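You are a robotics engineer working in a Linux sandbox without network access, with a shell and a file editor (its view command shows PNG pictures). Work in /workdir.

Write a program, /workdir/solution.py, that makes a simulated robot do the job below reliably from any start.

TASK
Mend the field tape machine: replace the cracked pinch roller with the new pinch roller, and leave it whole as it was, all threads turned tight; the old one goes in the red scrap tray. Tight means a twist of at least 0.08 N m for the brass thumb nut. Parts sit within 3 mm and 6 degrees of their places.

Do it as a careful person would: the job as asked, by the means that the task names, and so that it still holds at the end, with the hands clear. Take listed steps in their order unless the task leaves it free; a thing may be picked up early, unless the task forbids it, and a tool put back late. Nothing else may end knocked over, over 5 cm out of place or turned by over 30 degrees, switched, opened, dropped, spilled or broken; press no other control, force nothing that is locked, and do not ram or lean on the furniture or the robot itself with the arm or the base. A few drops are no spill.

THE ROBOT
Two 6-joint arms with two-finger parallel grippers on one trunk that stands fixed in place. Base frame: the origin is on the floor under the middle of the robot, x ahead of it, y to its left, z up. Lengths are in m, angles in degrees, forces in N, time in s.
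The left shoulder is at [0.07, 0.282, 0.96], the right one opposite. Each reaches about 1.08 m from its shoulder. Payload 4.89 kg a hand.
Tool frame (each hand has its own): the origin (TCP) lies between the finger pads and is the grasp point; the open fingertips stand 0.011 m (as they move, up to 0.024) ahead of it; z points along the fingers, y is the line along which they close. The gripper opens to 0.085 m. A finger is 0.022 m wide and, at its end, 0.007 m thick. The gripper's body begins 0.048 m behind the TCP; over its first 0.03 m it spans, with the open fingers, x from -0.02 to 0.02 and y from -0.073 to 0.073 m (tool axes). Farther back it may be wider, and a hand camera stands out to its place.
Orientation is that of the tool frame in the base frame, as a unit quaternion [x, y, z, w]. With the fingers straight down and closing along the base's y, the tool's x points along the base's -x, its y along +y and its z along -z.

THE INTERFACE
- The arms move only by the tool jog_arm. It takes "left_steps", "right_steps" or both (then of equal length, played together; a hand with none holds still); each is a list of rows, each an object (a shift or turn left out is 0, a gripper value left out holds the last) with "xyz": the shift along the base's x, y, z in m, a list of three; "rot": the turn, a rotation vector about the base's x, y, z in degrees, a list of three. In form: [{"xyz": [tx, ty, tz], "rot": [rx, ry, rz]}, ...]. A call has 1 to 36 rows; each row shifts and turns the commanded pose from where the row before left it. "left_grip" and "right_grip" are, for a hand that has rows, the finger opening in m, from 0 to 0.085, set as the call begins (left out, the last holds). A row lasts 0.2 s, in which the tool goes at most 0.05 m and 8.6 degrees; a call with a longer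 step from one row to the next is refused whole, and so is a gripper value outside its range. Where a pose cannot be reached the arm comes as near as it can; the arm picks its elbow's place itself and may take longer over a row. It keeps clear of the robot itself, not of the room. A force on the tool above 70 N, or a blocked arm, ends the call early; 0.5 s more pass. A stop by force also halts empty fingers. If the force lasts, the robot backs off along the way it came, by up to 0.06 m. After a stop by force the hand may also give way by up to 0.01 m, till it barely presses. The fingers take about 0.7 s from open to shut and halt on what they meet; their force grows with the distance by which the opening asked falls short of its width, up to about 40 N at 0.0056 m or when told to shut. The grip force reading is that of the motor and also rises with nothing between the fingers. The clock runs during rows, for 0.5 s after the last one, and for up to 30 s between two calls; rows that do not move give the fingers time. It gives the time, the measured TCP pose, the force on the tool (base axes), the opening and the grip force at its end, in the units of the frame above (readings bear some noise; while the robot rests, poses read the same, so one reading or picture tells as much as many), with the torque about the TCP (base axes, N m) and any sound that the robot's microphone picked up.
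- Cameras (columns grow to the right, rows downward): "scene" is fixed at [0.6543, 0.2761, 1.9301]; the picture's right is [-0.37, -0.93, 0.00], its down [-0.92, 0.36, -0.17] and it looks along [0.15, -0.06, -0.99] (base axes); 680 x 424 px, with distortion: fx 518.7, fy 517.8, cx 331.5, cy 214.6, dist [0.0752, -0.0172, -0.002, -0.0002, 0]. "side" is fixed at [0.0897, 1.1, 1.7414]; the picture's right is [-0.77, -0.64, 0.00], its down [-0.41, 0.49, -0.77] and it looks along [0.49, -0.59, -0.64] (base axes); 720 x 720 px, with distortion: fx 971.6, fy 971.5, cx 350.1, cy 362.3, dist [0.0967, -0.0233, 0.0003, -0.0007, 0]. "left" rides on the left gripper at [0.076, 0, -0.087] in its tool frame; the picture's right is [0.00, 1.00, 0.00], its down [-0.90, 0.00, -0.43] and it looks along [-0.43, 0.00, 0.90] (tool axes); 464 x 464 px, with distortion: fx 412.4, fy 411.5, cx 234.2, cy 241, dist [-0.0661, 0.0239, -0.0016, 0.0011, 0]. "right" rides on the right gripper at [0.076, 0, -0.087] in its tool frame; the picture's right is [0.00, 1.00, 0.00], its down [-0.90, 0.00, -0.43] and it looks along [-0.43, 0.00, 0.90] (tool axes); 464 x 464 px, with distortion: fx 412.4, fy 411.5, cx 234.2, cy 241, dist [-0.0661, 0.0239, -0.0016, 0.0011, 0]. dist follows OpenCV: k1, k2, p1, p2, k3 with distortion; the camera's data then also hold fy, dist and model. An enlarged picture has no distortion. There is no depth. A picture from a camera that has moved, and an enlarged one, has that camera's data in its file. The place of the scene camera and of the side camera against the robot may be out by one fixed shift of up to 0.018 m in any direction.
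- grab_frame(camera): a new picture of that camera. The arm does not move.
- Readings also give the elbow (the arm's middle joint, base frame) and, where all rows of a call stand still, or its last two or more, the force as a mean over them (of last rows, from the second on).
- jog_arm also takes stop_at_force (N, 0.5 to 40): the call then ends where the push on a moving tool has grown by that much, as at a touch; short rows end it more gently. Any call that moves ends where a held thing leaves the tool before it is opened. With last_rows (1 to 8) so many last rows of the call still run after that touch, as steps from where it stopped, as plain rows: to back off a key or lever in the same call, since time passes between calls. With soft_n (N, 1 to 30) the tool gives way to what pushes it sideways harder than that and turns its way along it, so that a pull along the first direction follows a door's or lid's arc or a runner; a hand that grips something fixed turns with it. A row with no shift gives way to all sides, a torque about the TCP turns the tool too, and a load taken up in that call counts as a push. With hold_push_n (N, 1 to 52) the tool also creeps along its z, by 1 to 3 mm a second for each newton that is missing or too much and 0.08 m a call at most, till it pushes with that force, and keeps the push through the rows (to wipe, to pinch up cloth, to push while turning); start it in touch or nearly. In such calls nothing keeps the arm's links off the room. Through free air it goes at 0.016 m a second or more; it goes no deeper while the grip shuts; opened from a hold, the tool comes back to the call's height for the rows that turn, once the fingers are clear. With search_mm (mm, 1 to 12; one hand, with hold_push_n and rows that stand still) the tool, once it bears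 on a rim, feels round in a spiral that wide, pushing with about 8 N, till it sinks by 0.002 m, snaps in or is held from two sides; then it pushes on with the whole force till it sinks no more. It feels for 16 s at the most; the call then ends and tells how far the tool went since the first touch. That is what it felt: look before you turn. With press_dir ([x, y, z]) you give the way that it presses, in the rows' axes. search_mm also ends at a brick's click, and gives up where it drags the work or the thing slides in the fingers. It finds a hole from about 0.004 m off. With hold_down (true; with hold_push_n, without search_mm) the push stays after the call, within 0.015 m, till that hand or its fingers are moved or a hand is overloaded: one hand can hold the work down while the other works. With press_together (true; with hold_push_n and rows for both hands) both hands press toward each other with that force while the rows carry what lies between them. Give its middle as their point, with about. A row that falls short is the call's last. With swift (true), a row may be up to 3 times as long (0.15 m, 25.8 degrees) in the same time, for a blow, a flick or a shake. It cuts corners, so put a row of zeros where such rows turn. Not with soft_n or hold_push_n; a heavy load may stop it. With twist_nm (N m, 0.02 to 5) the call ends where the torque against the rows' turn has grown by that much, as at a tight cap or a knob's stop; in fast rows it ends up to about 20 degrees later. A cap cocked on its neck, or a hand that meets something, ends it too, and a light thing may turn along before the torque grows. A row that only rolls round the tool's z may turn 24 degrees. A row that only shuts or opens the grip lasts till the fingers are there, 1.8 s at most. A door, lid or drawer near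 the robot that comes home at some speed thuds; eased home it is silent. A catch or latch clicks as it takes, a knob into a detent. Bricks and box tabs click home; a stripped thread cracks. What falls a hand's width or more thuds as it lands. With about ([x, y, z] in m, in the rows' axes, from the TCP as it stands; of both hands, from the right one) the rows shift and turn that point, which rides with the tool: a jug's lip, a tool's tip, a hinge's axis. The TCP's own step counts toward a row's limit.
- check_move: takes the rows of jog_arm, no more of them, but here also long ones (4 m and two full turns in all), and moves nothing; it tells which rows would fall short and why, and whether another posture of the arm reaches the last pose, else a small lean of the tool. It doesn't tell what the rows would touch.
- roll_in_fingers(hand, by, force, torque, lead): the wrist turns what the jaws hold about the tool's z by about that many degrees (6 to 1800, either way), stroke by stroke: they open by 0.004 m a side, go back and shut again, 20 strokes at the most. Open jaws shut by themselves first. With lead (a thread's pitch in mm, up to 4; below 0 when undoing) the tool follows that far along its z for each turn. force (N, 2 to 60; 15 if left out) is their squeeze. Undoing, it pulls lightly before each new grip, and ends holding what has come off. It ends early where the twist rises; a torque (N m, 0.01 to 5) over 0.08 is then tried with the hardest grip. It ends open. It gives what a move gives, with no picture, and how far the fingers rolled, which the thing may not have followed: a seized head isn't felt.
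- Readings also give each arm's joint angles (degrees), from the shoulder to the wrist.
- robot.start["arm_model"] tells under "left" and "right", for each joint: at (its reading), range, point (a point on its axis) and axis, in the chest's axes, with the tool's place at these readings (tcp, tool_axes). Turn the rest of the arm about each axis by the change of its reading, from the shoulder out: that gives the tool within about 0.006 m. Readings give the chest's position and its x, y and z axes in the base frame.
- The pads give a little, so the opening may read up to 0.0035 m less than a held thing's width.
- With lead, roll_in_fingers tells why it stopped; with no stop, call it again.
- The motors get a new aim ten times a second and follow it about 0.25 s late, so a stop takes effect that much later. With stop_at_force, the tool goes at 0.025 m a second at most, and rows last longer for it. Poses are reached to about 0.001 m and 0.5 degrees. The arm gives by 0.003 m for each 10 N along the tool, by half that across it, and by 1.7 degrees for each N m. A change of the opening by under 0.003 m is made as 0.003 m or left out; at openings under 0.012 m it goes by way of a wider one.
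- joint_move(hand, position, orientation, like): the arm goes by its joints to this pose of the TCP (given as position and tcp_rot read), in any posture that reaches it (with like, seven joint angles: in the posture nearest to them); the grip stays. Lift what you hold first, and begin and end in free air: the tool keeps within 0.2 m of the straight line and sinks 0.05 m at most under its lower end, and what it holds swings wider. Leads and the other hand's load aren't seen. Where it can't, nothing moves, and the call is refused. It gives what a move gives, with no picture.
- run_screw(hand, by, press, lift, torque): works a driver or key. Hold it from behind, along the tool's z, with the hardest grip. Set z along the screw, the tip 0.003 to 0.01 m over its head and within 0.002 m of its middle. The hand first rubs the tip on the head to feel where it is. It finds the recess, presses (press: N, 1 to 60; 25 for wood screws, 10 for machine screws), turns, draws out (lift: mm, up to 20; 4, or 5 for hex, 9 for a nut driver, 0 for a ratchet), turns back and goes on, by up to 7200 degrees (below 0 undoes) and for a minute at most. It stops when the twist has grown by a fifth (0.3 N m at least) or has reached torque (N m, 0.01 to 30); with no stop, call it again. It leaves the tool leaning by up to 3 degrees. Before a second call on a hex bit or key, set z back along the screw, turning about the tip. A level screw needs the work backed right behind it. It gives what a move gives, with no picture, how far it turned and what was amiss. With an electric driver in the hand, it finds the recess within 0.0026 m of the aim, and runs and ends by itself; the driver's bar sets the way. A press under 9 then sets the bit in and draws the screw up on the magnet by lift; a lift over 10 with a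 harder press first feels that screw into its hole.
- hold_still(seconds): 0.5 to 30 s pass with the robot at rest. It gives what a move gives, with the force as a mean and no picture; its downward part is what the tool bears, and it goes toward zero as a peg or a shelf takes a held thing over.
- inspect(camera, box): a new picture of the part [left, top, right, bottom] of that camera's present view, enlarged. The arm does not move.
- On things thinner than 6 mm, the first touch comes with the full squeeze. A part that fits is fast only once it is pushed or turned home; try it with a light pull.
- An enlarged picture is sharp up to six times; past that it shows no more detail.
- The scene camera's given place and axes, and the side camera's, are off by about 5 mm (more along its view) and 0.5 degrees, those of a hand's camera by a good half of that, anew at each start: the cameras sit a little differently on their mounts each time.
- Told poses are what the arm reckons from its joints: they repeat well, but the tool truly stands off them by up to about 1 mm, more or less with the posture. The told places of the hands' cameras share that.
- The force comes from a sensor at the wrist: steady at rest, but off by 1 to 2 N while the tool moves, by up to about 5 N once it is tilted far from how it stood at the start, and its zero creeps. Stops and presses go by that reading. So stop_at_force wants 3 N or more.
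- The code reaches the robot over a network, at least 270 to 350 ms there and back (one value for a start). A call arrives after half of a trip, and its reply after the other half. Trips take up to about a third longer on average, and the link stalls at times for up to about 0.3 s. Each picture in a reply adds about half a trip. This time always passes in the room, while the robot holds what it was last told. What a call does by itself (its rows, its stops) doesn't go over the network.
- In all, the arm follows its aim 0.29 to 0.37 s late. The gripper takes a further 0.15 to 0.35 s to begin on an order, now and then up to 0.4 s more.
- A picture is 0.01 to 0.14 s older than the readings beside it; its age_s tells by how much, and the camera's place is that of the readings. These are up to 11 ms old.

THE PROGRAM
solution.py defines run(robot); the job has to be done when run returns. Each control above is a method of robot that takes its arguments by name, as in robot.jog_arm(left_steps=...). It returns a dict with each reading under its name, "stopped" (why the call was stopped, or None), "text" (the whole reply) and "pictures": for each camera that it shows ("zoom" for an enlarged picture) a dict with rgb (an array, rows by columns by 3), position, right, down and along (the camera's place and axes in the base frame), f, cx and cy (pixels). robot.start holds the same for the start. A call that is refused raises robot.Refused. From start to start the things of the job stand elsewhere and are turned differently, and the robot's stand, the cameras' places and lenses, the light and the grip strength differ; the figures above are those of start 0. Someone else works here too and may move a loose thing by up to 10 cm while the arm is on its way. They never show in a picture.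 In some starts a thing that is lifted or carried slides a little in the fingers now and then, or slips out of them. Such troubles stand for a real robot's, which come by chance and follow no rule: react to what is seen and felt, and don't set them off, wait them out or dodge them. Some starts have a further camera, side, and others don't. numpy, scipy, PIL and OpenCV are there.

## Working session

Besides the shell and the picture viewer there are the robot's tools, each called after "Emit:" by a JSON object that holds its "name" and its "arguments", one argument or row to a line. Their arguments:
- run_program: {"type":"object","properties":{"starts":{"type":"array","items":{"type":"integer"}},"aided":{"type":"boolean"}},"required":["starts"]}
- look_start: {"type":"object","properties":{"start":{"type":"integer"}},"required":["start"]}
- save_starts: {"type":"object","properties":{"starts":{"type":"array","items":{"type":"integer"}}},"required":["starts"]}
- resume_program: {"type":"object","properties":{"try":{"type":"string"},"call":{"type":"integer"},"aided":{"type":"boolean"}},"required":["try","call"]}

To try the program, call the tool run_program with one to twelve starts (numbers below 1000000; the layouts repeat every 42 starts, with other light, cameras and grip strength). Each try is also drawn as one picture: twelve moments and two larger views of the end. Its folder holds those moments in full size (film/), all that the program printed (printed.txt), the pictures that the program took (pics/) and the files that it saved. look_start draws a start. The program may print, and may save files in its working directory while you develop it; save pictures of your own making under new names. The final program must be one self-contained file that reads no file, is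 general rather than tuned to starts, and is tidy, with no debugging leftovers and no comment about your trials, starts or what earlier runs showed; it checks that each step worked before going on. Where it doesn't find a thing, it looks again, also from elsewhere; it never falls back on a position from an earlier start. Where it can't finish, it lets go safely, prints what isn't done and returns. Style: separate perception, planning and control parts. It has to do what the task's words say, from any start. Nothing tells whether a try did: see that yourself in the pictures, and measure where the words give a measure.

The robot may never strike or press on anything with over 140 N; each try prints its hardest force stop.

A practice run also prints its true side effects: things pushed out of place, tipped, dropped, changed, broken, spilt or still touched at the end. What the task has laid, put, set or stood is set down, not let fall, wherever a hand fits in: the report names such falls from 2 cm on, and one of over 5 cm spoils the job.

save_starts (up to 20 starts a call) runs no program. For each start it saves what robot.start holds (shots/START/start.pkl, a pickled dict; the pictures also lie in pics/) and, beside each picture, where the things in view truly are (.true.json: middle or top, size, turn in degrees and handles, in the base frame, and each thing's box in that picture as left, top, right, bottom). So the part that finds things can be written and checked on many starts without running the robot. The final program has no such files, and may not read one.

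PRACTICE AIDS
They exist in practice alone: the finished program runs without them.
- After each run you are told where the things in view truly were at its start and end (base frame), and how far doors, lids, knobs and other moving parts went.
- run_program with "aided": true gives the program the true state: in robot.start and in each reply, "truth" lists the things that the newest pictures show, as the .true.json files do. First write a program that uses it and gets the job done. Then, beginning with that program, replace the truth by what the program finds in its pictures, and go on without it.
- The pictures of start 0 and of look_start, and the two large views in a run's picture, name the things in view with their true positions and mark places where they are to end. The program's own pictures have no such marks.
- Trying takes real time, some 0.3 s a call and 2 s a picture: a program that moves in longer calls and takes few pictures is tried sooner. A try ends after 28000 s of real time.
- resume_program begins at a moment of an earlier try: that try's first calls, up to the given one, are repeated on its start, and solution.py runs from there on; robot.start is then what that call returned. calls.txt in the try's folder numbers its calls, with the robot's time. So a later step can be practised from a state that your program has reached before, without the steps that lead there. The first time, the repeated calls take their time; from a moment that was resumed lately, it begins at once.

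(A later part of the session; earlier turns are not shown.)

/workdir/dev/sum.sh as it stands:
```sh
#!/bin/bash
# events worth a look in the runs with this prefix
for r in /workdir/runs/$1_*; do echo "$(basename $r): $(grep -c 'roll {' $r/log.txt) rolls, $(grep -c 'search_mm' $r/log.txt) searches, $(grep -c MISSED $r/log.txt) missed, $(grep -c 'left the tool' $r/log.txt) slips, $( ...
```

```bash
cd /workdir && cat src/d_recognise.py src/e_plan.py
```

```text
# ======================================================================================
# Perception: recognising the things of the job
# ======================================================================================

MOUNT_SLACK = (0.003, 0.003, 0.003, 0.3, 0.3, 0.3)
LEVEL_SLACK = (0.005, 0.005, 0, 0, 0, 1.0)
ALL_SIDES = 8
PART_SCORE = 0.4
SIDE_SCORE = 0.3


def spot_machine(view, middle, span):
    """The closed machine in an overview, as (score, pose)."""
    return vote([view], CLOSED_MACHINE, turned(Pose(middle), range(-30, 31, 3)), lattice(span, 0.006), 0.007)


def match_machine(view, guess):
    """The closed machine in a hand camera's picture, as (score, pose)."""
    poses = [pose.shifted(UP * dz) for pose in turned(guess, range(-4, 5, 2)) for dz in np.arange(-3, 4) * 0.01]
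    _, pose = vote([view], CLOSED_MACHINE, poses, lattice(0.054, 0.003), 0.004)
    pose = fit([view], CLOSED_MACHINE, pose, (0.005, 0.005, 0.01, 0, 0, 2), (0.005, 0.003, 0.002, 0.001))
    return quality(view, CLOSED_MACHINE, pose), pose


def match_tray(view, tray, middle):
    """A tray somewhere around the middle in a hand camera's picture, as (score, pose)."""
    _, pose = vote([view], tray.shape, turned(middle, range(-90, 90, 3)), lattice((0.1, 0.16), 0.004), 0.005)
    score, pose = vote([view], tray.shape, turned(pose, np.arange(-3, 3.1, 0.5)), lattice(0.005, 0.001), 0.002)
    return score, fit([view], tray.shape, pose, LEVEL_SLACK, (0.002, 0.0015))


def centre_mount(views, marks):
    """Shift the camera's mount so that one point, marked at several turns of the hand, stays put; returns it."""
    spin = [np.hstack([np.eye(2), -view.carrier.R[:2, :2]]) for view in views]
    solution = np.linalg.lstsq(np.vstack(spin), (np.array(marks) - marks[0])[:, :2].ravel(), rcond=None)[0]
    views[0].mount.pose = views[0].mount.pose.shifted(np.append(solution[2:], 0))
    return marks[0][:2] + solution[:2]


def calibrate(views, shape, guess):
    """Correct the camera's mount from pictures of one thing, of known height, at several turns of the hand.

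    Edges that run side by side can be taken for each other, so the best of several heights of the camera is kept.
    Returns the score and the thing's pose.
    """
    mount, given, outcomes = views[0].mount, views[0].mount.pose, []
    for offset in np.linspace(-0.012, 0.012, 9):
        mount.pose, marks = given.shifted((0, 0, offset)), []
        for view in views:
            _, seen = vote([view], shape, turned(guess, (0, -0.7, 0.7)), lattice(0.016, 0.001), 0.002)
            marks.append(fit([view], shape, seen, LEVEL_SLACK, (0.0015, 0.001)))
        pose = Pose(np.append(centre_mount(views, [mark.p for mark in marks]), guess.p[2]), marks[0].R)
        pose = fit(views, shape, pose, LEVEL_SLACK, (0.0015, 0.001, 0.001, 0.001), MOUNT_SLACK)
        outcomes.append((np.mean([quality(view, shape, pose) for view in views]), pose, mount.pose))
    score, pose, mount.pose = max(outcomes, key=lambda outcome: outcome[0])
    return score, pose


def warmth(view, ring, pose):
    """How much more red than blue the ring looks."""
    disc = lattice(0.9 * ring.radius, 0.001)
    disc = disc[np.linalg.norm(disc, axis=1) < 0.9 * ring.radius]
    red, _, blue = sample(view.rgb, view.project(pose.p + disc @ view.camera.R.T)[None])[0].T
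    return float(np.median((red - blue) / (red + blue + 10)))


def match_part(view, part, guess, span, grain):
    """A ring or the cover near the guess, however it leans, as (score, pose)."""
    _, straight = vote([view], part.shape, [guess], lattice(span, 0.8 * grain), grain)
    ray = (straight.p - view.camera.p) / np.linalg.norm(straight.p - view.camera.p)
    shifts = np.vstack([lattice(3 * grain, 0.6 * grain) + ray * depth for depth in (-0.003, 0, 0.003)])
    leaning = straight
    for step in (16, 8, 4):
        poses = [leaning.nudged((0, 0, 0, a, b, 0)) for a, b in itertools.product((0, -step, step), repeat=2)]
        _, leaning = vote([view], part.shape, poses, shifts, grain)
    fits = [fit([view], part.shape, pose, (0.003, 0.003, 0.003, 5, 5, 3), np.array([1.2, 0.8, 0.6, 0.5]) * grain)
            for pose in (straight, leaning)]
    scores = [quality(view, part.shape, pose) for pose in fits]
    best = int(scores[1] > scores[0] + 0.03)
    return scores[best], fits[best]


def attitude(heading, lean):
    return Rotation.from_euler("ZY", [heading, lean], degrees=True).as_matrix()


def match_resting(view, ring, guess, ground):
    """A ring near the guess that lies flat, or stands on edge, on the ground there, as (score, pose)."""
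    lean, turns = (0, [0]) if guess.lean < 55 else (90, range(-12, 13, 3))
    ray = guess.p - view.camera.p
    middle = guess.p + ray / ray[2] * (ground(guess.p[None])[0] + ring.rest_height(lean) - guess.p[2])
    poses = turned(Pose(middle, attitude(guess.heading, lean)), turns)
    _, pose = vote([view], ring.shape, poses, lattice(0.008, 0.0006), 0.0008)
    slack = (0, 0.001, 0.001, 2, 0, 0) if lean else (0.001, 0.001, 0, 0, 0, 0)
    pose = fit([view], ring.shape, pose, slack, (0.0008, 0.0005, 0.0004))
    return quality(view, ring.shape, pose), pose


def match_on_spindle(view, ring, foot):
    """A ring on the spindle that stands at foot, at whatever height, as (score, pose)."""
    shape, lifts = ring.threaded_shape, np.arange(-0.001, SPINDLE_TOP - ring.seat, 0.0004)
    shifts = np.vstack([lattice(0.0004, 0.0004) + UP * lift for lift in lifts])
    _, pose = vote([view], shape, [Pose(foot + UP * (ring.seat + ring.height / 2))], shifts, 0.0006)
    pose = fit([view], shape, pose, (0.0003, 0.0003, 0.001, 2, 2, 0), (0.0006, 0.0004, 0.0004))
    return quality(view, shape, pose), pose


def mark_ring(view, ring, guess):
    """The middle of a level ring that is near the guess, or None."""
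    _, pose = vote([view], ring.shape, [guess], lattice(0.005, 0.0005), 0.0007)
    pose = fit([view], ring.shape, pose, (0.002, 0.002, 0.0005, 0, 0, 0), (0.0008, 0.0005, 0.0004))
    return pose.p if quality(view, ring.shape, pose) > PART_SCORE else None


def locate_ring(view, ring, guess, spindle=None, ground=None, sought=False):
    """The pose of a ring that is near the guess, and the same way up, or None.

    It is in the hand unless spindle and ground are given. A ring that is sought has to show on all sides.
    """
    if spindle is not None and np.linalg.norm((guess.p - spindle)[:2]) < 0.004:
        score, pose = match_on_spindle(view, ring, spindle)
    else:
        score, pose = match_part(view, ring, guess, 0.008, 0.0008)
        if ground is not None:
            resting = [match_resting(view, ring, start, ground) for start in (guess, pose)]
            doubt = 0.16 if pose.lean > 80 else 0.06
            score, pose = max(resting + [(score - doubt, pose)], key=lambda match: match[0])
        if sought and quality(view, ring.shape, pose, ALL_SIDES) < SIDE_SCORE:
            return None
    if score < PART_SCORE:
        return None
    return pose if pose.R[:, 2] @ guess.R[:, 2] > 0 else pose.flipped()


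def apparent_gap(view, pose, other):
    """How far apart the picture shows two poses."""
    return np.linalg.norm(view.project(other.p) - view.project(pose.p)) * view.pixel_size(pose.p)


def is_another(view, ring, pose, bench):
    """Whether what looks like the ring is another one: one known to lie there, or the roller of the other colour."""
    others = [other.pose for other in bench.rings if other.pose is not None and not bench.at_spindle(pose)]
    if any(apparent_gap(view, pose, other) < 0.016 for other in others):
        return True
    if ring.bush is None or bench.new.warmth is None:
        return False
    return (warmth(view, ring, pose) < bench.new.warmth + 0.1) != (ring is bench.new)


def locate_cover(view, cover, guess, least_side):
    """The pose of the cover near the guess, or None. Its worst side has to score least_side."""
    _, pose = vote([view], cover.shape, turned(guess, range(-8, 9, 2)), lattice(0.02, 0.002), 0.003)
    score, pose = match_part(view, cover, pose, 0.004, 0.002)
    return pose if score > PART_SCORE and quality(view, cover.shape, pose, ALL_SIDES) > least_side else None


def spot_ring(view, ring, ground, count):
    """The likeliest places of a ring, flat or on edge, as poses; ground(xy) gives the height of what it may lie on."""
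    grain, tile = 0.0013, 0.04
    attitudes = [(0, 0)] + [(heading, 90) for heading in range(0, 180, 15)]
    found = []
    for middle in view.camera.p + lattice(0.4, tile):
        points = middle + lattice(tile / 2, grain)
        points[:, 2] = ground(points[:, :2])
        points = points[view.shows(points, 10) & (points[:, 2] > 0)]
        if not len(points):
            continue
        for heading, lean in attitudes:
            middle = np.median(points, axis=0)
            pose = Pose(middle + UP * ring.rest_height(lean), attitude(heading, lean))
            score, pose = vote([view], ring.shape, [pose], points - middle, grain, ALL_SIDES)
            found.append((score, pose))
    return best_apart(view, found, count)


def spot_cover(view, cover, last, deck):
    """The likeliest pose of the upright cover around its last one."""
    def best_fit(guesses):
        fits = [match_part(view, cover, guess, 0.004, 0.002)[1] for guess in guesses]
        return max(fits, key=lambda pose: quality(view, cover.shape, pose, ALL_SIDES))

    found = []
    for z, shift in itertools.product((REEL_TOP, 0.0, 0.025, DESK), lattice(0.09, 0.09)):
        poses = turned(Pose.level(np.append(last.p[:2], deck + z) + shift, last.yaw), range(-90, 90, 3))
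        found.append(vote([view], cover.shape, poses, lattice(0.045, 0.004), 0.005, ALL_SIDES))
    pose = best_fit(best_apart(view, found, 6))
    top = pose.at(UP * COVER_SIZE[2])
    ray = (top - view.camera.p) / np.linalg.norm(top - view.camera.p)
    return best_fit([pose] + [Pose.level(top + ray * depth - UP * COVER_SIZE[2], pose.yaw)
                              for depth in np.linspace(-0.028, 0.028, 9)])


def best_apart(view, found, count):
    """Of (score, pose) pairs, so many of the best poses that lie apart in the picture."""
    chosen = []
    for _, pose in sorted(found, key=lambda item: -item[0]):
        if len(chosen) < count and all(apparent_gap(view, pose, other) > 0.012 for other in chosen):
            chosen.append(pose)
    return chosen
# ======================================================================================
# Planning
# ======================================================================================

class Stance(collections.namedtuple("Stance", "p yaw tilt")):
    """A place of the tool. It points down, is turned by yaw, and tilted about its closing line, tip first."""

    @property
    def pose(self):
        return Pose(self.p, Rotation.from_euler("ZY", [self.yaw, 180 - self.tilt], degrees=True).as_matrix())

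    @staticmethod
    def of(pose, near_yaw=0.0):
        yaw = np.degrees(np.arctan2(-pose.R[0, 1], pose.R[1, 1]))
        tilt = np.degrees(np.arctan2(-pose.R[2, 0], -pose.R[2, 2]))
        return Stance(pose.p, near_yaw + wrap(yaw - near_yaw), tilt)

    def raised(self, height):
        return self._replace(p=self.p + UP * height)


# A place to bring a ring to: points that it may stand on, best first, and the hands that may bring it.
Place = collections.namedtuple("Place", "name spots hands max_tilt", defaults=(("left", "right"), 40))
Grasp = collections.namedtuple("Grasp", "hand stance opening")
# The stance in which a held part is in its place, and how far above that it has to be brought first.
Target = collections.namedtuple("Target", "name stance entry")

# Limits to the lean of a ring that is set down. Let go, a slanting one tips over flat.
FLAT, SLANTING, STEEP, ON_EDGE, UPSIDE_DOWN = (0, 20), (0, 32), (0, 42), (77, 103), (160, 180)

HOVER = 0.03
FINGER_ROOM = 0.011
REST = {"left": Stance(np.array([0.55, 0.33, 1.1]), 0, 0), "right": Stance(np.array([0.5, -0.43, 1.1]), 0, 0)}
RIGHT_HAND_LIMIT = 0.17  # farther to the left it would meet the left arm at rest
WORK_MIDDLE, WORK_SPAN = np.array([0.78, 0.15, 0.83]), (0.25, 0.4)

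# Places in the machine's frame. A lookout is a hand, a place for it and a yaw.
MACHINE_LOOKOUTS = [("left", (-0.03, 0, 0.17), 0), ("left", (-0.03, 0, 0.16), -60), ("left", (-0.03, 0, 0.16), 60)]
TRAY_LOOKOUTS = [("right", (0, -0.32, 0.14), 0), ("right", (-0.03, -0.3, 0.13), -50),
                 ("right", (-0.03, -0.3, 0.13), 50), ("right", (-0.04, -0.4, 0.17), 0)]
TRAY_AREA = (0.05, -0.33, DESK)
PLATE_SPOTS = [(-0.0145, 0.052, PLATE_TOP), (-0.0145, 0.012, PLATE_TOP)]
COVER_PARKED = Pose.level((0.095, 0.075, REEL_TOP), -90)


def wrap(angle, period=360):
    return (angle + period / 2) % period - period / 2


def fingertip(opening):
    """How far the fingertips stand ahead of the TCP."""
    return np.sqrt(0.0575 ** 2 - (opening / 2 - 0.0055) ** 2) - 0.033


@functools.lru_cache(maxsize=64)
def hand_points(opening):
    """Points on the outside of the fingers, the gripper's body and its camera, in the tool's frame."""
    points = []
    for back, thick, wide in ((0, 0.008, 0.011), (0.008, 0.010, 0.011), (0.016, 0.013, 0.011),
                              (0.028, 0.018, 0.011), (0.040, 0.026, 0.014), (0.057, 0.032, 0.020)):
        points += [(x, side * (opening / 2 + y), fingertip(opening) - back) for side in (1, -1)
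                   for x in np.linspace(-wide, wide, 5) for y in (0, thick / 2, thick)]
    for z, wide in ((-0.045, 0.02), (-0.078, 0.04), (-0.13, 0.045), (-0.2, 0.045)):
        points += itertools.product((-wide, 0, wide), np.linspace(-0.07, 0.07, 7), (z,))
    points += itertools.product((0.055, 0.078, 0.1), (-0.024, 0, 0.024), (-0.072, -0.11))
    return np.array(points)


class Reach:
    """Which stances an arm can take without straightening its elbow or running out of wrist."""

    def __init__(self, model, chest):
        points, axes = np.array(model["point"]), np.array(model["axis"])
        self.base = points[0] + chest
        self.offset = (points[6] - points[0]) @ axes[1]
        links = np.array([points[3] - points[1], points[4] - points[3]])
        self.length = np.linalg.norm(np.cross(links, axes[1]), axis=1).sum()
        wrist = points[5] + axes[5] * ((points[6] - points[5]) @ axes[5])
        self.wrist_link = np.linalg.norm(wrist - points[5])
        self.hand_link = np.linalg.norm(np.array(model["tcp"]) - wrist)

    def stretch(self, stance):
        """The share of the arm's length that the stance takes up."""
        along = stance.pose.R[:, 2]
        wrist = stance.p - self.hand_link * along - self.base
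        heading = np.arctan2(wrist[1], wrist[0]) - np.arcsin(self.offset / np.hypot(*wrist[:2]))
        if abs(stance.yaw - np.degrees(heading)) > 160:
            return np.inf
        across = np.array([-np.sin(heading), np.cos(heading), 0])
        outward = np.cross(along, across)
        forearm_end = wrist - self.wrist_link * outward / np.linalg.norm(outward)
< truncated lines 291-315 >
...x, 0), np.maximum(dy, 0)) + np.minimum(np.maximum(dx, dy), 0) - self.rounding

    def height(self, points, margin=0.0):
        return np.where(self.beside(points) < margin, self.tops, 0.0).max(axis=-1)

    def gaps(self, points):
        """The distance from the nearest of the points to each prism."""
        return np.maximum(self.beside(points), points[:, 2:] - self.tops).min(axis=0)


class Bench:
    """What is known of where things are."""

    # Middle, half sizes, rounding and top of the machine's parts and of the desk, in the machine's frame.
    FIXED = ([((0.409, 0), 0.5, 1.5, 0, DESK), ((0.0635, 0), 0.093, 0.15, 0, 0), ((0.064, 0), 0.03, 0.158, 0, -0.015),
              ((-0.035, 0), 0.007, 0.045, 0, -0.025), ((0, 0), 0.020, 0.072, 0, PLATE_TOP),
              ((-0.0026, -0.051), 0.004, 0.016, 0, 0.007), ((0.008, 0.037), 0.0065, 0.026, 0, 0.019),
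              ((0.0139, -0.0356), 0, 0, 0.0025, 0.025)]
             + [(xy, 0, 0, 0.0646, REEL_TOP) for xy in REELS] + [(xy, 0, 0, 0.007, 0.016) for xy in REELS]
             + [(xy, 0, 0, 0.0095, 0.014) for xy in POSTS])
    # The hands keep above the other people's things behind the work and to its left.
    KEEP_OUT = [((0.475, 0), 0.3, 1.5, 0, -0.02), ((0.2, 0.68), 0.27, 0.5, 0, 0.195)]

    def __init__(self):
        self.machine = None
        self.spindle = None
        self.cover = Cover()
        self.nut, self.collar, self.old, self.new = self.rings = make_rings()
        self.spare, self.scrap = self.trays = make_trays()
        self.snags = []  # stances that the fingers could not get down to

    def place_machine(self, pose):
        self.machine = self.cover.pose = pose
        self.place_spindle(pose.at(SPINDLE)[:2])

    def place_spindle(self, xy):
        self.spindle = np.append(xy, self.machine.p[2])
        for ring in (self.nut, self.collar, self.old):
            ring.pose = self.seated(ring)

    def solids(self, without=None, spindle=True, keep_out=True):
        rows = self.FIXED + self.KEEP_OUT * keep_out + [(SPINDLE[:2], 0, 0, 0.003, SPINDLE_TOP)] * spindle
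        prisms = [(self.machine @ Pose((*xy, 0)), *size, self.machine.p[2] + top) for xy, *size, top in rows]
        for tray in self.trays:
            if tray.pose is not None:
                (x, y), wall, base = tray.half, tray.wall / 2, tray.pose.p[2]
                prisms.append((tray.pose, x, y, 0, base + tray.floor))
                for side in (1, -1):
                    prisms.append((tray.pose @ Pose((side * (x - wall), 0, 0)), wall, y, 0, base + tray.rim))
                    prisms.append((tray.pose @ Pose((0, side * (y - wall), 0)), x, wall, 0, base + tray.rim))
        if self.cover is not without and self.cover.pose is not None:
            prisms.append((self.cover.pose, *COVER_SIZE[:2] / 2, 0, self.cover.top()))
        for ring in self.rings:
            if ring is not without and ring.pose is not None:
                prisms.append((Pose(ring.pose.p), 0, 0, ring.radius, ring.top()))
        return Solids(prisms)

    def ground(self, part):
        """A function that gives, for places, the height of what the part might lie on there."""
        return self.solids(part, spindle=False, keep_out=False).height

    def snagged(self, stance):
        return any(distance(snag, stance) < 0.008 and abs(wrap(snag.yaw - stance.yaw, 180)) < 20 for snag in self.snags)

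    def over_machine(self, point):
        x, y, _ = self.machine.inverse().at(point)
        return -0.03 < x < 0.16 and abs(y) < 0.15

    def at_spindle(self, pose):
        return np.linalg.norm((pose.p - self.spindle)[:2]) < 0.003 and pose.lean < 20

    def on_spindle(self, ring):
        return self.at_spindle(ring.pose)

    def seated(self, ring):
        return Pose(self.spindle + UP * (ring.seat + ring.height / 2))

    def above_seat(self, ring):
        return ring.pose.p[2] - self.seated(ring).p[2]

    def nut_is_down(self):
        """Whether the nut is nearer to its seat than to the start of its thread."""
        return self.above_seat(self.nut) < self.nut.free_lift / 2

    def lift_off(self, part):
        """How far a part has to go straight up before it may go sideways."""
        if part is not self.cover and not self.on_spindle(part):
            return 0.012
        underside = part.pose.at(part.outline())[:, 2].min()
        return max(0.004, self.spindle[2] + SPINDLE_TOP + 0.008 - underside)

    def has_arrived(self, ring, goal):
        if goal == "spindle":
            return (self.on_spindle(ring) and ring.off_upright(ring.pose) < 90
                    and self.above_seat(ring) < ring.free_lift + 0.0025)
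        if goal == "scrap tray":
            return self.scrap.holds(ring.pose.p)
        return np.linalg.norm(self.machine.at(PLATE_SPOTS) + UP * ring.height / 2 - ring.pose.p, axis=1).min() < 0.005


def crowding(gaps):
    """The cost of coming near to things; infinite where they would be touched."""
    return np.inf if gaps.min() < 0.0008 else 600 * np.maximum(0.005 - gaps, 0).sum()


def grasp_options(bench, reaches, ring):
    """Ways to take a ring across its diameter or, where it stands on edge, by its faces; best first."""
    solids = bench.solids(ring, spindle=not bench.on_spindle(ring))
    lean = ring.pose.lean
    if lean < 8 or bench.on_spindle(ring):
        yaws = bench.machine.yaw + np.arange(-90, 91, 15)
    else:
        yaws = wrap(ring.pose.heading, 180) + np.arange(-180, 181, 90 if lean > 80 else 180)
    underside = ring.pose.p[2] - ring.rest_height(lean)
    options = []
    for yaw, tilt, shallow, aside in itertools.product(yaws, range(-35, 41, 5), (0, 0.002, 0.0045, 0.009),
                                                       (0, 0.007, -0.007)):
        turn, sine = Stance(np.zeros(3), yaw, tilt).pose, np.sin(np.radians(tilt))
        width = ring.across(turn.inverse() @ ring.pose)
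        offset = 0.011 * sine + aside  # of the ring from the middle of the pads
        low_corner = 0.011 * abs(sine) - offset * sine
        tip_z = max(underside + ring.gap + low_corner, ring.pose.p[2] - 0.005) + shallow
        tip_limit = ring.pose.p[2] - 0.002 if lean > 45 and width == ring.width else ring.top() - 0.0035
        if tip_z > tip_limit or abs(offset) > 0.0075:
            continue
        stance = Stance(np.append(ring.pose.p[:2], tip_z) - turn.at((offset, 0, fingertip(width))), yaw, tilt)
        hands = [hand for hand, reach in reaches.items() if tilt_suits(hand, tilt) and reach.allows(stance, HOVER)
                 and (hand == "left" or stance.p[1] < RIGHT_HAND_LIMIT)]
        for room in (FINGER_ROOM, 0.007) if hands else ():
            points = np.vstack([hand_points(width + room), hand_points(width)[:30]])
            cost = (crowding(solids.gaps(stance.pose.at(points))) + abs(tilt) / 5 + 1000 * (shallow + abs(aside))
                    + abs(yaw - bench.machine.yaw) / 40 + 500 * (FINGER_ROOM - room) + 30 * bench.snagged(stance))
            if cost < np.inf:
                options += [(cost, Grasp(hand, stance, width + room)) for hand in hands]
    return [grasp for _, grasp in sorted(options, key=lambda option: option[0])]


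def tilt_suits(hand, tilt):
    """Tilted far, the left wrist would come low over the machine."""
    return abs(tilt) <= (30 if hand == "left" else 40)


def level_tilt(held):
    """The tool's tilt at which a ring so held lies flat."""
    return wrap(np.degrees(np.arctan2(held.R[0, 2], held.R[2, 2])), 180)


def plan_setdown(bench, reach, hand, ring, held, place, leans):
    """The stance in which a ring so held just stands on the place, leaning within these limits; or None."""
    lean = {tilt: ring.off_upright(Stance(np.zeros(3), 0, tilt).pose @ held)
            for tilt in ([level_tilt(held)] if leans in (FLAT, UPSIDE_DOWN) else range(-40, 41, 5))}
    tilts = [tilt for tilt in lean
             if abs(tilt) <= place.max_tilt and tilt_suits(hand, tilt) and leans[0] <= lean[tilt] <= leans[1]]
    tilts.sort(key=lambda tilt: abs(wrap(lean[tilt], 90)) + abs(tilt) / 20)
    if hand not in place.hands or not tilts:
        return None
    solids = bench.solids(ring, spindle=place.name != "spindle")
    fingers = hand_points(ring.across(held) + FINGER_ROOM)
    points = np.vstack([fingers, held.at(ring.outline())])
    exposed = fingers if place.name == "spindle" else points
    turns = (0, -30, 30, -60, 60, -90, 90)
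    for tilt, turn in itertools.product(tilts, turns if ring.across(held) == ring.width else turns[::-1]):
        turned_tool = Stance(np.zeros(3), bench.machine.yaw + turn, tilt)
        pose = turned_tool.pose
        foot = np.append(pose.at(held.p)[:2], pose.at(points)[:, 2].min())
        for spot in place.spots:
            stance = turned_tool._replace(p=spot - foot)
            placed = pose.at(exposed) + stance.p
            placed[:, 2] = np.maximum(placed[:, 2], spot[2] + 0.004)
            if reach.allows(stance, HOVER) and not bench.snagged(stance) and solids.gaps(placed).min() > 0.003:
                return stance
    return None


def route(bench, reaches, ring, goal):
    """The places to try for a ring, each with limits to its lean there.

    After the goal come places to rest it on and take a new hold; the last is roomy enough to turn it over.
    """
    plate = Place("plate", bench.machine.at(PLATE_SPOTS), ("left",))
    nearest = sorted(bench.spare.spots(0.027), key=lambda spot: reaches["left"].stretch(Stance(spot, 0, 0)))
    tray = Place("spare tray", nearest[:16])
    if goal == "spindle":
        places = [Place(goal, [bench.spindle + UP * ring.seat], ("left",), 17), plate]
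    elif goal == "scrap tray":
        places = [Place(goal, bench.scrap.pose.at([(x, 0, bench.scrap.floor) for x in (0, -0.02)]), ("right",))]
    else:
        places = [plate]
    return ([(place, FLAT) for place in places]
            + [(tray, leans) for leans in (FLAT, SLANTING, STEEP, ON_EDGE, UPSIDE_DOWN)])


def plan_pickup(bench, reaches, hands, ring, goal):
    """A grasp by one of the hands from which the ring can go to the goal, or else toward it; or None."""
    usable = {hand: reaches[hand] for hand in hands if hand == "left" or not bench.on_spindle(ring)}
    options = grasp_options(bench, usable, ring)
    for place, leans in route(bench, reaches, ring, goal):
        if leans != FLAT and ring.off_upright(ring.pose) < 8:
            break
        tried = set()
        for grasp in options:
            held = grasp.stance.pose.inverse() @ ring.pose
            key = grasp.hand, *np.round(held.R[:, 2], 2)
            if key not in tried and plan_setdown(bench, reaches[grasp.hand], grasp.hand, ring, held, place, leans):
                return grasp
            tried.add(key)
    return None


def plan_carry(bench, reaches, hand, ring, held, goal):
    """The target that a ring so held can go to: the goal, or else a place on the way; None if there is none."""
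    for place, leans in route(bench, reaches, ring, goal):
        stance = plan_setdown(bench, reaches[hand], hand, ring, held, place, leans)
        if stance is not None:
            return Target(place.name, stance, SPINDLE_TOP - ring.seat if place.name == "spindle" else 0.0)
    return None


def plan_turning(bench):
    """The upright grasp of the thumb nut on its spindle."""
    nut = bench.nut
    z = nut.pose.p[2] - nut.height / 2 + nut.gap + fingertip(nut.width)
    return Grasp("left", Stance(np.append(bench.spindle[:2], z), bench.machine.yaw, 0), nut.width + FINGER_ROOM)


def plan_cover_grasp(reach, cover):
    """A grasp across the cover's width, at its middle or else where the arm reaches it; None if there is none."""
    for tilt, along in itertools.product((15, 25, 0), (0, -0.02, 0.02, -0.04, 0.04)):
        grip = Stance(np.array([0, along, COVER_SIZE[2] + 0.003]), 90, tilt)
        stance = Stance.of(cover.pose @ grip.pose, 45)
        if reach.allows(stance, HOVER):
            return Grasp("left", stance, cover.width + FINGER_ROOM + cover.play * (cover.pose.lean > 4))
    return None


def plan_cover_setdown(bench, held, goal):
    entry = bench.spindle[2] + SPINDLE_TOP + 0.003 - goal.p[2]
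    return Target("cover", Stance.of(goal @ held.inverse(), 45), entry)


def plan_search(bench, part, last):
    """Lookouts from which to seek a part: around its last pose, if it has one, and then all over the bench."""
    places = [(-0.03, -0.27), (-0.04, -0.09), (-0.04, 0.07), (-0.03, -0.42), (0.06, -0.2), (0.06, 0.0)]
    if last is not None:
        x, y, _ = bench.machine.inverse().at(last.p)
        places.insert(0, (np.clip(x - 0.04, -0.07, 0.02), np.clip(y, -0.45, 0.09)))
    height = 0.19 if part is bench.cover else 0.12
    return [("left", (x, y, height), yaw) if y > -0.19 else ("right", (x, y, height - 0.05), yaw)
            for yaw in (0, -50, 50) for x, y in places]


def plan_lookout(reach, target, yaw):
    """A stance for looking down on the bench from about this place, tilted or drawn back as the reach demands."""
    for back, tilt in itertools.product((0, 0.02, 0.04), (0, 5, 10)):
        stance = reach.drawn_in(Stance(target, yaw, tilt), back)
        if reach.allows(stance):
            return stance
    return None


def plan_path(solids, reach, points, start, goal, pace):
    """Stances from start to goal: drawn in as the reach demands, and lifted till the tool's points are clear."""
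    turn = np.hypot(goal.yaw - start.yaw, goal.tilt - start.tilt)
    count = int(max(1, np.ceil(distance(start, goal) / 0.01), np.ceil(turn / 4)))
    line_up = [between(start, goal, share) for share in np.linspace(0, 1, count + 1)]
    for index, stance in enumerate(line_up[1:-1], 1):
        choices = (reach.drawn_in(stance, back) for back in np.arange(0, 0.1, 0.003))
        line_up[index] = next((choice for choice in choices if reach.stretch(choice) < 0.99), stance)
    lifts = []
    for stance in line_up:
        placed = stance.pose.at(points)
        lifts.append(max(0.0, (solids.height(placed, 0.01) + 0.009 - placed[:, 2]).max()))
    steps = np.arange(count + 1)
    lifts = (np.array(lifts) - 0.012 * np.maximum(np.abs(steps[:, None] - steps) - 1, 0)).max(axis=1)
    path = [stance.raised(lift) for stance, lift in zip(line_up, lifts)]
    return paced([start] + path[:1], min(pace, 0.008)) + path[:1] + paced(path, pace)


def between(start, goal, share):
    return Stance(*(a + (b - a) * share for a, b in zip(start, goal)))


def paced(path, pace):
    """The path cut into rows that shift by pace, or turn by 7.5 degrees, at the most."""
    costs = [max(np.linalg.norm(b.p - a.p) / pace, np.hypot(b.yaw - a.yaw, b.tilt - a.tilt) / 7.5, 1e-6)
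             for a, b in zip(path, path[1:])]
    clock = np.concatenate([[0], np.cumsum(costs)])
    marks = np.interp(np.linspace(0, clock[-1], int(np.ceil(clock[-1])) + 1)[1:], clock, np.arange(len(path)))
    legs = np.minimum(marks.astype(int), len(path) - 2)
    return [between(path[leg], path[leg + 1], mark - leg) for leg, mark in zip(legs, marks)]
```

```bash
cd /workdir && cat src/f_arm.py src/g_scout.py
```

```text
# ======================================================================================
# Control: the arms
# ======================================================================================

class Trouble(Exception):
    """The job can't be finished."""


class Mislaid(Exception):
    """A part is not where it was thought to be."""


class Arm:
    """An arm, its camera and the part that it holds. Its aim is the pose that it was last told to take."""

    SETTLING_ROWS = 3
    ZOOM = 0.028

    def __init__(self, robot, hand, bench):
        self.robot, self.hand, self.bench, self.reading = robot, hand, bench, robot.start
        self.model = robot.start["arm_model"][hand]
        self.reach = Reach(self.model, robot.start["chest position"])
        self.aim = self.first_pose = self.pose
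        self.mount = Mount(robot.start["pictures"][hand], self.pose)
        self.finder = View(robot.start["pictures"][hand], self.mount)
        self.load = None
        self.held = None  # the load's pose in the tool's frame

    @property
    def pose(self):
        turn = Rotation.from_quat(self.reading[f"{self.hand}_tcp_rot"])
        return Pose(self.reading[f"{self.hand}_position"], turn.as_matrix())

    @property
    def height(self):
        return self.pose.p[2]

    @property
    def opening(self):
        return self.reading[f"{self.hand}_opening"]

    @property
    def stance(self):
        """The aim, with its yaw counted on as far as the wrist is wound."""
        turns = np.subtract(self.reading[f"{self.hand}_joint angles"], self.model["at"])
        wound = sum(turns[joint] * self.model["axis"][joint][2] for joint in (0, 6))
        return Stance.of(self.aim, Stance.of(self.first_pose).yaw + wound)

    def note(self, reading):
        """Take in the reply to a move; returns why it stopped, or an empty text."""
        self.reading, stopped = reading, reading["stopped"] or ""
        if stopped or distance(self.pose, self.aim) > 0.004:
            self.aim = self.pose
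        if self.load is not None:
            self.load.pose = self.pose @ self.held
            if "left the tool" in stopped or self.opening < self.load.across(self.held) - 0.006:
                self.load = None
                raise Mislaid
        return stopped

    def jog(self, poses, opening=None, **options):
        """Go through the poses; returns why it stopped, or an empty text."""
        if opening is not None:
            options[f"{self.hand}_grip"] = float(opening)
        for first in range(0, len(poses), 36):
            chain = [self.aim] + poses[first:first + 36]
            options[f"{self.hand}_steps"] = [{"xyz": (b.p - a.p).tolist(), "rot": turn_between(a, b).tolist()}
                                             for a, b in zip(chain, chain[1:])]
            self.aim = chain[-1]
            stopped = self.note(self.robot.jog_arm(**options))
            if stopped:
                return stopped
        return ""

    def travel(self, goal, opening=None):
        """Go to the stance, or as near above it as is clear of things, and there set the opening."""
        points = np.vstack([hand_points(self.opening), hand_points(self.opening if opening is None else opening)])
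        if self.load is not None:
            points = np.vstack([points, self.held.at(self.load.outline())])
        pace = 0.02 if self.load else 0.04
        for _ in range(3):
            path = plan_path(self.bench.solids(self.load), self.reach, points, self.stance, goal, pace)
            poses = [stance.pose for stance in path]
            if self.jog(poses + poses[-1:] * self.SETTLING_ROWS):
                self.rise(HOVER)
            elif distance(self.pose, poses[-1]) < 0.004:
                break
        else:
            raise Trouble(f"the {self.hand} arm can't get where it has to go")
        if opening is not None and abs(opening - self.opening) > 0.002:
            self.jog([self.aim], opening)

    def rest(self):
        if distance(self.pose, REST[self.hand]) > 0.02:
            self.travel(REST[self.hand])

    def rise(self, height, pace=0.006):
        steps = np.linspace(0, height, int(np.ceil(height / pace)) + 1)[1:]
        self.jog([self.aim.shifted(UP * step) for step in steps] + [self.aim.shifted(UP * height)] * 2)

    def descend(self, z, force, beyond=0.0):
        """Straight down to the height z, slowly near it, and that far beyond; returns whether it touched."""
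        line, levels = self.aim, [self.aim.p[2]]
        while levels[-1] > z - beyond:
            levels.append(max(z - beyond, levels[-1] - np.clip(levels[-1] - z - 0.004, 0.001, 0.004)))
        poses = [Pose((*line.p[:2], level), line.R) for level in levels[1:] + levels[-1:] * 2]
        touched = bool(self.jog(poses, stop_at_force=force))
        if touched:
            self.aim = Pose((*line.p[:2], self.height), line.R)
        return touched

    def push(self, force, **options):
        """Push straight down with this force, then ease off."""
        rows = 1 if options else 12
        self.jog([self.aim] * rows, hold_push_n=force, press_dir=[0, 0, -1], **options)
        self.aim = self.pose

    def hold(self, part):
        """Shut the fingers on the part; returns whether they feel its width."""
        self.jog([self.aim], 0.0)
        self.held = self.pose.inverse() @ part.pose
        if -0.004 < self.opening - part.across(self.held) < part.play:
            self.load = part
        return self.load is part

    def release(self, part):
        self.load = None
        self.jog([self.aim], part.across(self.pose.inverse() @ part.pose) + FINGER_ROOM)
        self.rise(HOVER)

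    def roll(self, way, **options):
        """Turn the nut between the fingers on (way 1) or off (way -1); returns why it stopped."""
        reading = self.robot.roll_in_fingers(hand=self.hand, by=1800 * way, lead=THREAD_PITCH_MM * way,
                                             force=30, **options)
        stopped = self.note(reading)
        self.aim = self.pose
        return stopped

    def look(self, point=None):
        """The camera's whole view, or an enlarged one around the point."""
        if point is None:
            picture = self.robot.grab_frame(camera=self.hand)["pictures"][self.hand]
        else:
            self.finder.carrier = self.pose
            size = np.array(self.finder.rgb.shape[1::-1])
            half = min(self.ZOOM / self.finder.pixel_size(point), size.min() / 2)
            middle = np.clip(self.finder.project(point), half, size - half)
            box = np.concatenate([middle - half, middle + half]).astype(int).tolist()
            picture = self.robot.inspect(camera=self.hand, box=box)["pictures"]["zoom"]
        return View(picture, self.mount, self.pose)


# ======================================================================================
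# Control: taking the cameras to where they are needed
# ======================================================================================

class Scout:
    """Finds things and keeps the bench's record of them true."""

    WIDE_OPEN = 0.085

    def __init__(self, robot, bench, arms):
        self.robot, self.bench, self.arms = robot, bench, arms

    def use(self, hand):
        """That arm, with the other one out of its way."""
        for arm in self.arms.values():
            if arm.hand != hand:
                arm.rest()
        return self.arms[hand]

    def views(self, lookouts):
        """Go to each of the lookouts that is within reach, and yield the arm and its view."""
        machine = self.bench.machine
        for hand, place, yaw in lookouts:
            stance = plan_lookout(self.arms[hand].reach, machine.at(place), machine.yaw + yaw)
            if stance is not None:
                arm = self.use(hand)
                arm.travel(stance, None if arm.load else self.WIDE_OPEN)
                yield arm, arm.look()

    def machine_guesses(self):
        """Where the fixed cameras see the machine; after that, places all over the work area."""
        for camera in ("scene", "side") * 2:
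            if camera in self.robot.start["pictures"]:
                picture = self.robot.grab_frame(camera=camera)["pictures"][camera]
                score, pose = spot_machine(View(picture, Mount(picture)), WORK_MIDDLE, WORK_SPAN)
                if score > 0.42:
                    yield pose
        for shift in sorted(lattice((0.09, 0.18), 0.09), key=np.linalg.norm):
            yield Pose(WORK_MIDDLE + shift)

    def find_machine(self):
        """Find the machine, take its height by touch, and calibrate the left camera on it."""
        bench = self.bench
        for guess in self.machine_guesses():
            bench.place_machine(guess)
            for _, view in self.views(MACHINE_LOOKOUTS[:1]):
                score, pose = match_machine(view, guess)
                if score < 0.3:
                    continue
                bench.place_machine(pose)
                views = [view] + [view for _, view in self.views(MACHINE_LOOKOUTS[1:])]
                deck = self.touch_cover(0.02) - COVER_SIZE[2]
                score, pose = calibrate(views, CLOSED_MACHINE, Pose((*pose.p[:2], deck), pose.R))
                if score > 0.3:
                    bench.place_machine(pose)
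                    return
        raise Trouble("the tape machine wasn't found")

    def touch_cover(self, doubt):
        """The height of the top of the cover on the machine, felt with the shut fingers."""
        arm, machine = self.use("left"), self.bench.machine
        contact = Stance(machine.at(UP * (COVER_SIZE[2] + fingertip(0))), machine.yaw, 0)
        arm.travel(contact.raised(doubt), 0.0)
        if not arm.descend(contact.p[2] + doubt / 2, 3.5, beyond=1.5 * doubt):
            raise Trouble("the cover isn't on the machine")
        return arm.height - fingertip(0)

    def find_trays(self):
        """Find both trays with the right camera; returns the last view."""
        missing = list(self.bench.trays)
        for _, view in self.views(TRAY_LOOKOUTS):
            for tray in tuple(missing):
                score, pose = match_tray(view, tray, self.bench.machine @ Pose(TRAY_AREA))
                if score > 0.45:
                    tray.pose = pose
                    missing.remove(tray)
            if not missing:
                return view
        raise Trouble(f"the {missing[0].name} wasn't found")

    def survey_desk(self):
        """Find the trays, calibrate the right camera on one of them, and find the new roller."""
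        spare = self.bench.spare
        views = [self.find_trays()] + [view for _, view in self.views(TRAY_LOOKOUTS[1:3])]
        calibrate(views, spare.shape, spare.pose)
        self.search(self.bench.new)

    def find_spindle(self):
        """See the nut from two opposite sides, which shows the spindle and trues the left camera close up."""
        bench, arm = self.bench, self.use("left")
        for yaws in ((80, -80), (-100, 60), (110, -50)):
            views, marks = [], []
            for yaw in yaws:
                arm.travel(plan_turning(bench).stance._replace(yaw=bench.machine.yaw + yaw).raised(HOVER))
                views.append(arm.look(bench.nut.pose.p))
                marks.append(mark_ring(views[-1], bench.nut, bench.nut.pose))
            if all(mark is not None for mark in marks):
                bench.place_spindle(centre_mount(views, marks))
                return
        raise Trouble("the thumb nut wasn't found under the cover")

    def sight(self, arm, part, guess):
        """Look closely at where the part should be; if it is there, record its pose and return True."""
        bench, sought = self.bench, part.pose is None
        if part is bench.cover:
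            least_side = -1 if arm.load is part else 2 * SIDE_SCORE if sought else SIDE_SCORE
            pose = locate_cover(arm.look(), part, guess, least_side)
        else:
            view = arm.look(guess.p)
            support = () if arm.load is part else (bench.spindle, bench.ground(part))
            pose = locate_ring(view, part, guess, *support, sought=sought)
            if pose is not None and sought and is_another(view, part, pose, bench):
                return False
            if pose is not None and part.warmth is None:
                part.warmth = warmth(view, part, pose)
        if pose is not None:
            part.pose = pose
        return pose is not None

    def check_hold(self, arm):
        """See how the load sits between the fingers; returns whether it sits as was thought.

        Of a ring that is held on edge the fingers hide too much to tell.
        """
        before = arm.load.pose
        if before.lean < 45 and self.sight(arm, arm.load, before):
            arm.held = arm.pose.inverse() @ arm.load.pose
        return much_the_same(before, arm.load.pose, 0.0015)

    def search(self, part):
        """Look for a part all over the bench, first where it was last."""
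        bench = self.bench
        last, part.pose = part.pose, None
        if last is None or not bench.over_machine(last.p):
            self.find_trays()
        for arm, view in self.views(plan_search(bench, part, last)):
            if part is bench.cover:
                guesses = [spot_cover(view, part, last, bench.machine.p[2])]
            else:
                guesses = spot_ring(view, part, bench.ground(part), 4)
                if last is not None and distance(last, bench.seated(part)) < 0.06 and view.shows(bench.spindle, 30):
                    guesses.append(bench.seated(part))
            if any(self.sight(arm, part, guess) for guess in guesses):
                return
        raise Trouble(f"the {part.name} wasn't found")
```

```bash
cd /workdir && cat src/h_job.py
```

```text
# ======================================================================================
# Control: the job
# ======================================================================================

class Job:
    """The repair, step by step."""

    ATTEMPTS = 8
    TIGHT_NM = 0.15

    def __init__(self, robot):
        self.robot = robot
        self.bench = Bench()
        self.arms = {hand: Arm(robot, hand, self.bench) for hand in ("left", "right")}
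        self.reaches = {hand: arm.reach for hand, arm in self.arms.items()}
        self.scout = Scout(robot, self.bench, self.arms)
        self.cover_home = None

    def steps(self):
        bench = self.bench
        return [("find the machine", self.scout.find_machine),
                ("find the trays and the new roller", self.scout.survey_desk),
                ("take the cover off", self.take_cover_off),
                ("find the spindle", self.scout.find_spindle),
                ("undo the thumb nut", self.undo_nut),
                ("lay the thumb nut aside", lambda: self.move(bench.nut, "plate")),
                ("lay the collar aside", lambda: self.move(bench.collar, "plate")),
                ("put the cracked roller in the scrap tray", lambda: self.move(bench.old, "scrap tray")),
                ("fit the new roller", lambda: self.move(bench.new, "spindle")),
                ("fit the collar", lambda: self.move(bench.collar, "spindle")),
                ("fit the thumb nut", lambda: self.move(bench.nut, "spindle")),
                ("tighten the thumb nut", self.tighten_nut),
                ("put the cover back", self.put_cover_back)]

    def persist(self, part, attempt, failure):
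        """Repeat the attempt until it returns True, looking for the part whenever it goes astray."""
        for _ in range(self.ATTEMPTS):
            try:
                if attempt():
                    return
            except Mislaid:
                print(f"The {part.name} is not where it should be; looking for it.")
                for arm in self.arms.values():
                    if distance(arm.pose, part.pose) < 0.1:
                        arm.rise(HOVER)
                self.scout.search(part)
        raise Trouble(f"the {part.name} {failure}")

    def approach(self, part, plan):
        """Bring open fingers round the part, by the grasp that plan(hands) gives after a close look.

        Returns the arm.
        """
        seen_by = None
        for _ in range(self.ATTEMPTS):
            grasp = (seen_by and plan([seen_by.hand])) or plan(self.arms)
            if grasp is None:
                break
            arm, expected = self.scout.use(grasp.hand), part.pose
            arm.travel(grasp.stance.raised(HOVER), grasp.opening)
            if seen_by is not arm:
                if not self.scout.sight(arm, part, expected):
                    break
                seen_by = arm if much_the_same(expected, part.pose, 0.004) else None
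                continue
            if not arm.descend(grasp.stance.p[2], 7) or arm.height < grasp.stance.p[2] + 0.002:
                return arm
            self.bench.snags.append(grasp.stance)
            arm.rise(HOVER)
            seen_by = None
        raise Mislaid

    def pick(self, part, plan):
        """Take hold of the part; returns the arm."""
        arm = self.approach(part, plan)
        if not arm.hold(part):
            arm.release(part)
            raise Mislaid
        return arm

    def carry(self, arm, plan, put):
        """Take the load to where plan() says, allowing for its sliding in the fingers, and put it there.

        Returns the name of the place.
        """
        part, checked = arm.load, False
        self.scout.check_hold(arm)
        for _ in range(self.ATTEMPTS):
            target = plan()
            if target is None:
                break
            self.scout.use(arm.hand).travel(target.stance.raised(target.entry + 0.008))
            if not checked:
                checked = self.scout.check_hold(arm)
            elif put(arm, target):
                arm.release(part)
                if not self.scout.sight(arm, part, part.pose):
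                    raise Mislaid
                return target.name
            else:
                self.bench.snags.append(target.stance)
                arm.rise(target.entry + 0.008)
                checked = False
                if not self.bench.over_machine(target.stance.p):
                    self.scout.find_trays()
        raise Trouble(f"the {part.name} can't be put down")

    @staticmethod
    def set_down(arm, target):
        """Lower the load until it stands; returns whether that is at the height foreseen."""
        z = target.stance.p[2]
        return arm.descend(z, 4, beyond=0.012) and arm.height < z + 0.004

    def slide_on(self, arm, target):
        """Feed the ring onto the spindle and down; returns whether it went all the way."""
        z = target.stance.p[2]
        depth = z + arm.load.free_lift
        arm.descend(z + target.entry, 5, beyond=0.004)
        for force in (8, 20, None):
            if arm.height < z + target.entry - 0.001:
                arm.descend(depth, 5, beyond=0.003)
                if arm.height < depth + 0.0015:
                    return True
            if force:
                arm.push(force, search_mm=3)
        return False

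    def move(self, ring, goal):
        """Bring a ring to the goal, by way of other places where one hold won't do."""
        bench = self.bench

        def put(arm, target):
            return self.slide_on(arm, target) if target.name == "spindle" else self.set_down(arm, target)

        def pickup(hands):
            return plan_pickup(bench, self.reaches, hands, ring, goal)

        def attempt():
            arm = next((arm for arm in self.arms.values() if arm.load is ring), None)
            if arm is None and bench.has_arrived(ring, goal) and pickup(self.arms) is None:
                return True
            arm = arm or self.pick(ring, pickup)
            arm.rise(bench.lift_off(ring), 0.004)
            reached = self.carry(arm, lambda: plan_carry(bench, self.reaches, arm.hand, ring, arm.held, goal), put)
            if reached == "scrap tray":
                self.scout.find_trays()
            elif ring is bench.nut and bench.on_spindle(ring) and bench.nut_is_down():
                print("The thumb nut slid past its thread, so it is upside down; turning it over.")
                ring.pose = ring.pose.flipped()
            return reached == goal and bench.has_arrived(ring, goal)

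        self.persist(ring, attempt, f"didn't get to the {goal}")

    def undo_nut(self):
        nut = self.bench.nut

        def attempt():
            if not self.bench.on_spindle(nut):
                return True
            arm = self.approach(nut, lambda _: plan_turning(self.bench))
            held = arm.pose.inverse() @ nut.pose
            if "come off" not in arm.roll(-1):
                arm.release(nut)
                return False
            nut.pose = arm.pose @ held
            if not arm.hold(nut):
                raise Mislaid
            return True

        self.persist(nut, attempt, "won't come off")

    def tighten_nut(self):
        bench, nut = self.bench, self.bench.nut

        def attempt():
            if not bench.on_spindle(nut):
                self.move(nut, "spindle")
            arm = self.approach(nut, lambda _: plan_turning(bench))
            tight = "torque asked" in arm.roll(1, torque=self.TIGHT_NM)
            arm.release(nut)
            if not self.scout.sight(arm, nut, nut.pose):
                raise Mislaid
            if tight and not bench.nut_is_down():
                self.undo_nut()
                self.move(nut, "spindle")
                return False
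            return tight

        self.persist(nut, attempt, "won't turn tight")

    def lift_cover(self):
        """Take the cover and lift it clear; returns the arm."""
        cover = self.bench.cover
        arm = self.pick(cover, lambda _: plan_cover_grasp(self.reaches["left"], cover))
        if self.cover_home is None:
            self.scout.check_hold(arm)
            self.cover_home = cover.pose
        arm.rise(0.016, 0.002)
        arm.rise(self.bench.lift_off(cover))
        return arm

    def take_cover_off(self):
        bench = self.bench
        parked = bench.machine @ COVER_PARKED

        def attempt():
            arm = self.lift_cover()
            self.carry(arm, lambda: plan_cover_setdown(bench, arm.held, parked), self.set_down)
            return much_the_same(parked, bench.cover.pose, 0.006)

        self.persist(bench.cover, attempt, "won't come off")

    def put_cover_back(self):
        bench = self.bench

        def put(arm, target):
            z = target.stance.p[2]
            arm.descend(z, 5, beyond=0.004)
            if arm.height > z + 0.003:
                arm.push(12, search_mm=3)
            return arm.height < z + 0.003

        def attempt():
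            arm = self.lift_cover()
            self.carry(arm, lambda: plan_cover_setdown(bench, arm.held, self.cover_home), put)
            return much_the_same(self.cover_home, bench.cover.pose, 0.004) and self.press_cover_home()

        self.persist(bench.cover, attempt, "won't go back on")

    def press_cover_home(self):
        """Press on the cover until it stands as low as it did at first; returns whether it does."""
        arm, top = self.arms["left"], self.bench.machine.p[2] + COVER_SIZE[2]
        self.scout.touch_cover(0.004)
        for force in (20, 35, 50):
            arm.push(force)
            if "snap" in arm.reading["text"]:
                break
        return self.scout.touch_cover(0.004) < top + 0.0007

    def withdraw(self):
        """Set down whatever is still held, and take the hands away."""
        for arm in self.arms.values():
            try:
                part = arm.load
                if part is not None:
                    arm.descend(arm.height - 0.02, 4, beyond=0.25)
                    arm.release(part)
                if self.bench.machine is not None:
                    arm.rest()
            except (Trouble, Mislaid, self.robot.Refused):
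                print(f"The {arm.hand} hand could not be taken clear.")


def run(robot):
    job = Job(robot)
    to_do = job.steps()
    try:
        while to_do:
            to_do[0][1]()
            to_do.pop(0)
        print("The new pinch roller is fitted, the machine is whole and the cracked roller is in the scrap tray.")
    except (Trouble, robot.Refused) as trouble:
        print(f"Stopped because {trouble}. Not done: {', '.join(name for name, _ in to_do)}.")
    job.withdraw()
```

```bash
cd /workdir && cat dev/build.sh; grep -n -B3 "^# =====" solution.py | head -120; python -m pyflakes solution.py; python -m pycodestyle --max-line-length=120 solution.py | head; awk 'length>120' solution.py | wc -l; dev/sum.sh 024 | head -60
```

```text
#!/bin/bash
cd /workdir; cat src/*.py "$@" > solution.py; python -m pyflakes solution.py 2>/dev/null; python -c "import ast;ast.parse(open('solution.py').read())"; wc -l solution.py
73-    return distance(a, b) < within and abs(a.R[:, 2] @ b.R[:, 2]) > np.cos(np.radians(6))
74-
75-
76:# ======================================================================================
77-# The shapes of things
78:# ======================================================================================
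--
251-            Tray("red scrap tray", (0.066, 0.043), 0.005, 0.004, 0.024, 0.012, False))
252-
253-
254:# ======================================================================================
255-# Perception: edge models matched to pictures
256:# ======================================================================================
--
429-    return float(agreement(view, shape, pose, np.zeros((1, 3)), 2 * view.pixel_size(pose.p), sides)[0])
430-
431-
432:# ======================================================================================
433-# Perception: recognising the things of the job
434:# ======================================================================================
--
628-        if len(chosen) < count and all(apparent_gap(view, pose, other) > 0.012 for other in chosen):
629-            chosen.append(pose)
630-    return chosen
631:# ======================================================================================
632-# Planning
633:# ======================================================================================
--
1035-    return [between(path[leg], path[leg + 1], mark - leg) for leg, mark in zip(legs, marks)]
1036-
1037-
1038:# ======================================================================================
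1039-# Control: the arms
1040:# ======================================================================================
--
1187-        return View(picture, self.mount, self.pose)
1188-
1189-
1190:# ======================================================================================
1191-# Control: taking the cameras to where they are needed
1192:# ======================================================================================
--
1334-        raise Trouble(f"the {part.name} wasn't found")
1335-
1336-
1337:# ======================================================================================
1338-# Control: the job
1339:# ======================================================================================
0
024_start100: 6 rolls, 0 searches, 0 missed, 0 slips, 0 reach, 0 snags, 0 noplan, cal 0.63 0.84 t 815.4 pictures 57 real 980
024_start101: 6 rolls, 0 searches, 0 missed, 0 slips, 0 reach, 0 snags, 0 noplan, cal 0.62 0.80 t 824.7 pictures 57 real 1000
024_start102: 6 rolls, 1 searches, 0 missed, 0 slips, 0 reach, 0 snags, 0 noplan, cal 0.59 0.88 t 854.7 pictures 58 real 1027
024_start103: 6 rolls, 0 searches, 0 missed, 0 slips, 0 reach, 0 snags, 0 noplan, cal 0.65 0.83 t 864.4 pictures 61 real 1035
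024_start104: 6 rolls, 1 searches, 0 missed, 0 slips, 0 reach, 0 snags, 0 noplan, cal 0.60 0.84 t 832.4 pictures 57 real 1009
024_start105: 6 rolls, 1 searches, 0 missed, 0 slips, 0 reach, 0 snags, 0 noplan, cal 0.60 0.85 t 858.5 pictures 61 real 1013
024_start106: 6 rolls, 1 searches, 0 missed, 0 slips, 0 reach, 0 snags, 0 noplan, cal 0.62 0.88 t 892.4 pictures 61 real 1052
024_start107: 6 rolls, 0 searches, 1 missed, 0 slips, 0 reach, 0 snags, 0 noplan, cal 0.59 0.88 t 880.6 pictures 61 real 1044
024_start96: 6 rolls, 1 searches, 0 missed, 0 slips, 0 reach, 0 snags, 0 noplan, cal 0.62 0.83 t 857.1 pictures 62 real 1046
024_start97: 6 rolls, 1 searches, 0 missed, 0 slips, 0 reach, 0 snags, 0 noplan, cal 0.60 0.87 t 879.4 pictures 62 real 1038
024_start98: 6 rolls, 1 searches, 0 missed, 0 slips, 0 reach, 0 snags, 0 noplan, cal 0.59 0.86 t 886.0 pictures 61 real 1059
024_start99: 6 rolls, 2 searches, 0 missed, 0 slips, 0 reach, 0 snags, 0 noplan, cal 0.57 0.89 t 840.8 pictures 57 real 1039
python3.13: No module named pyflakes
python3.13: No module named pycodestyle
```

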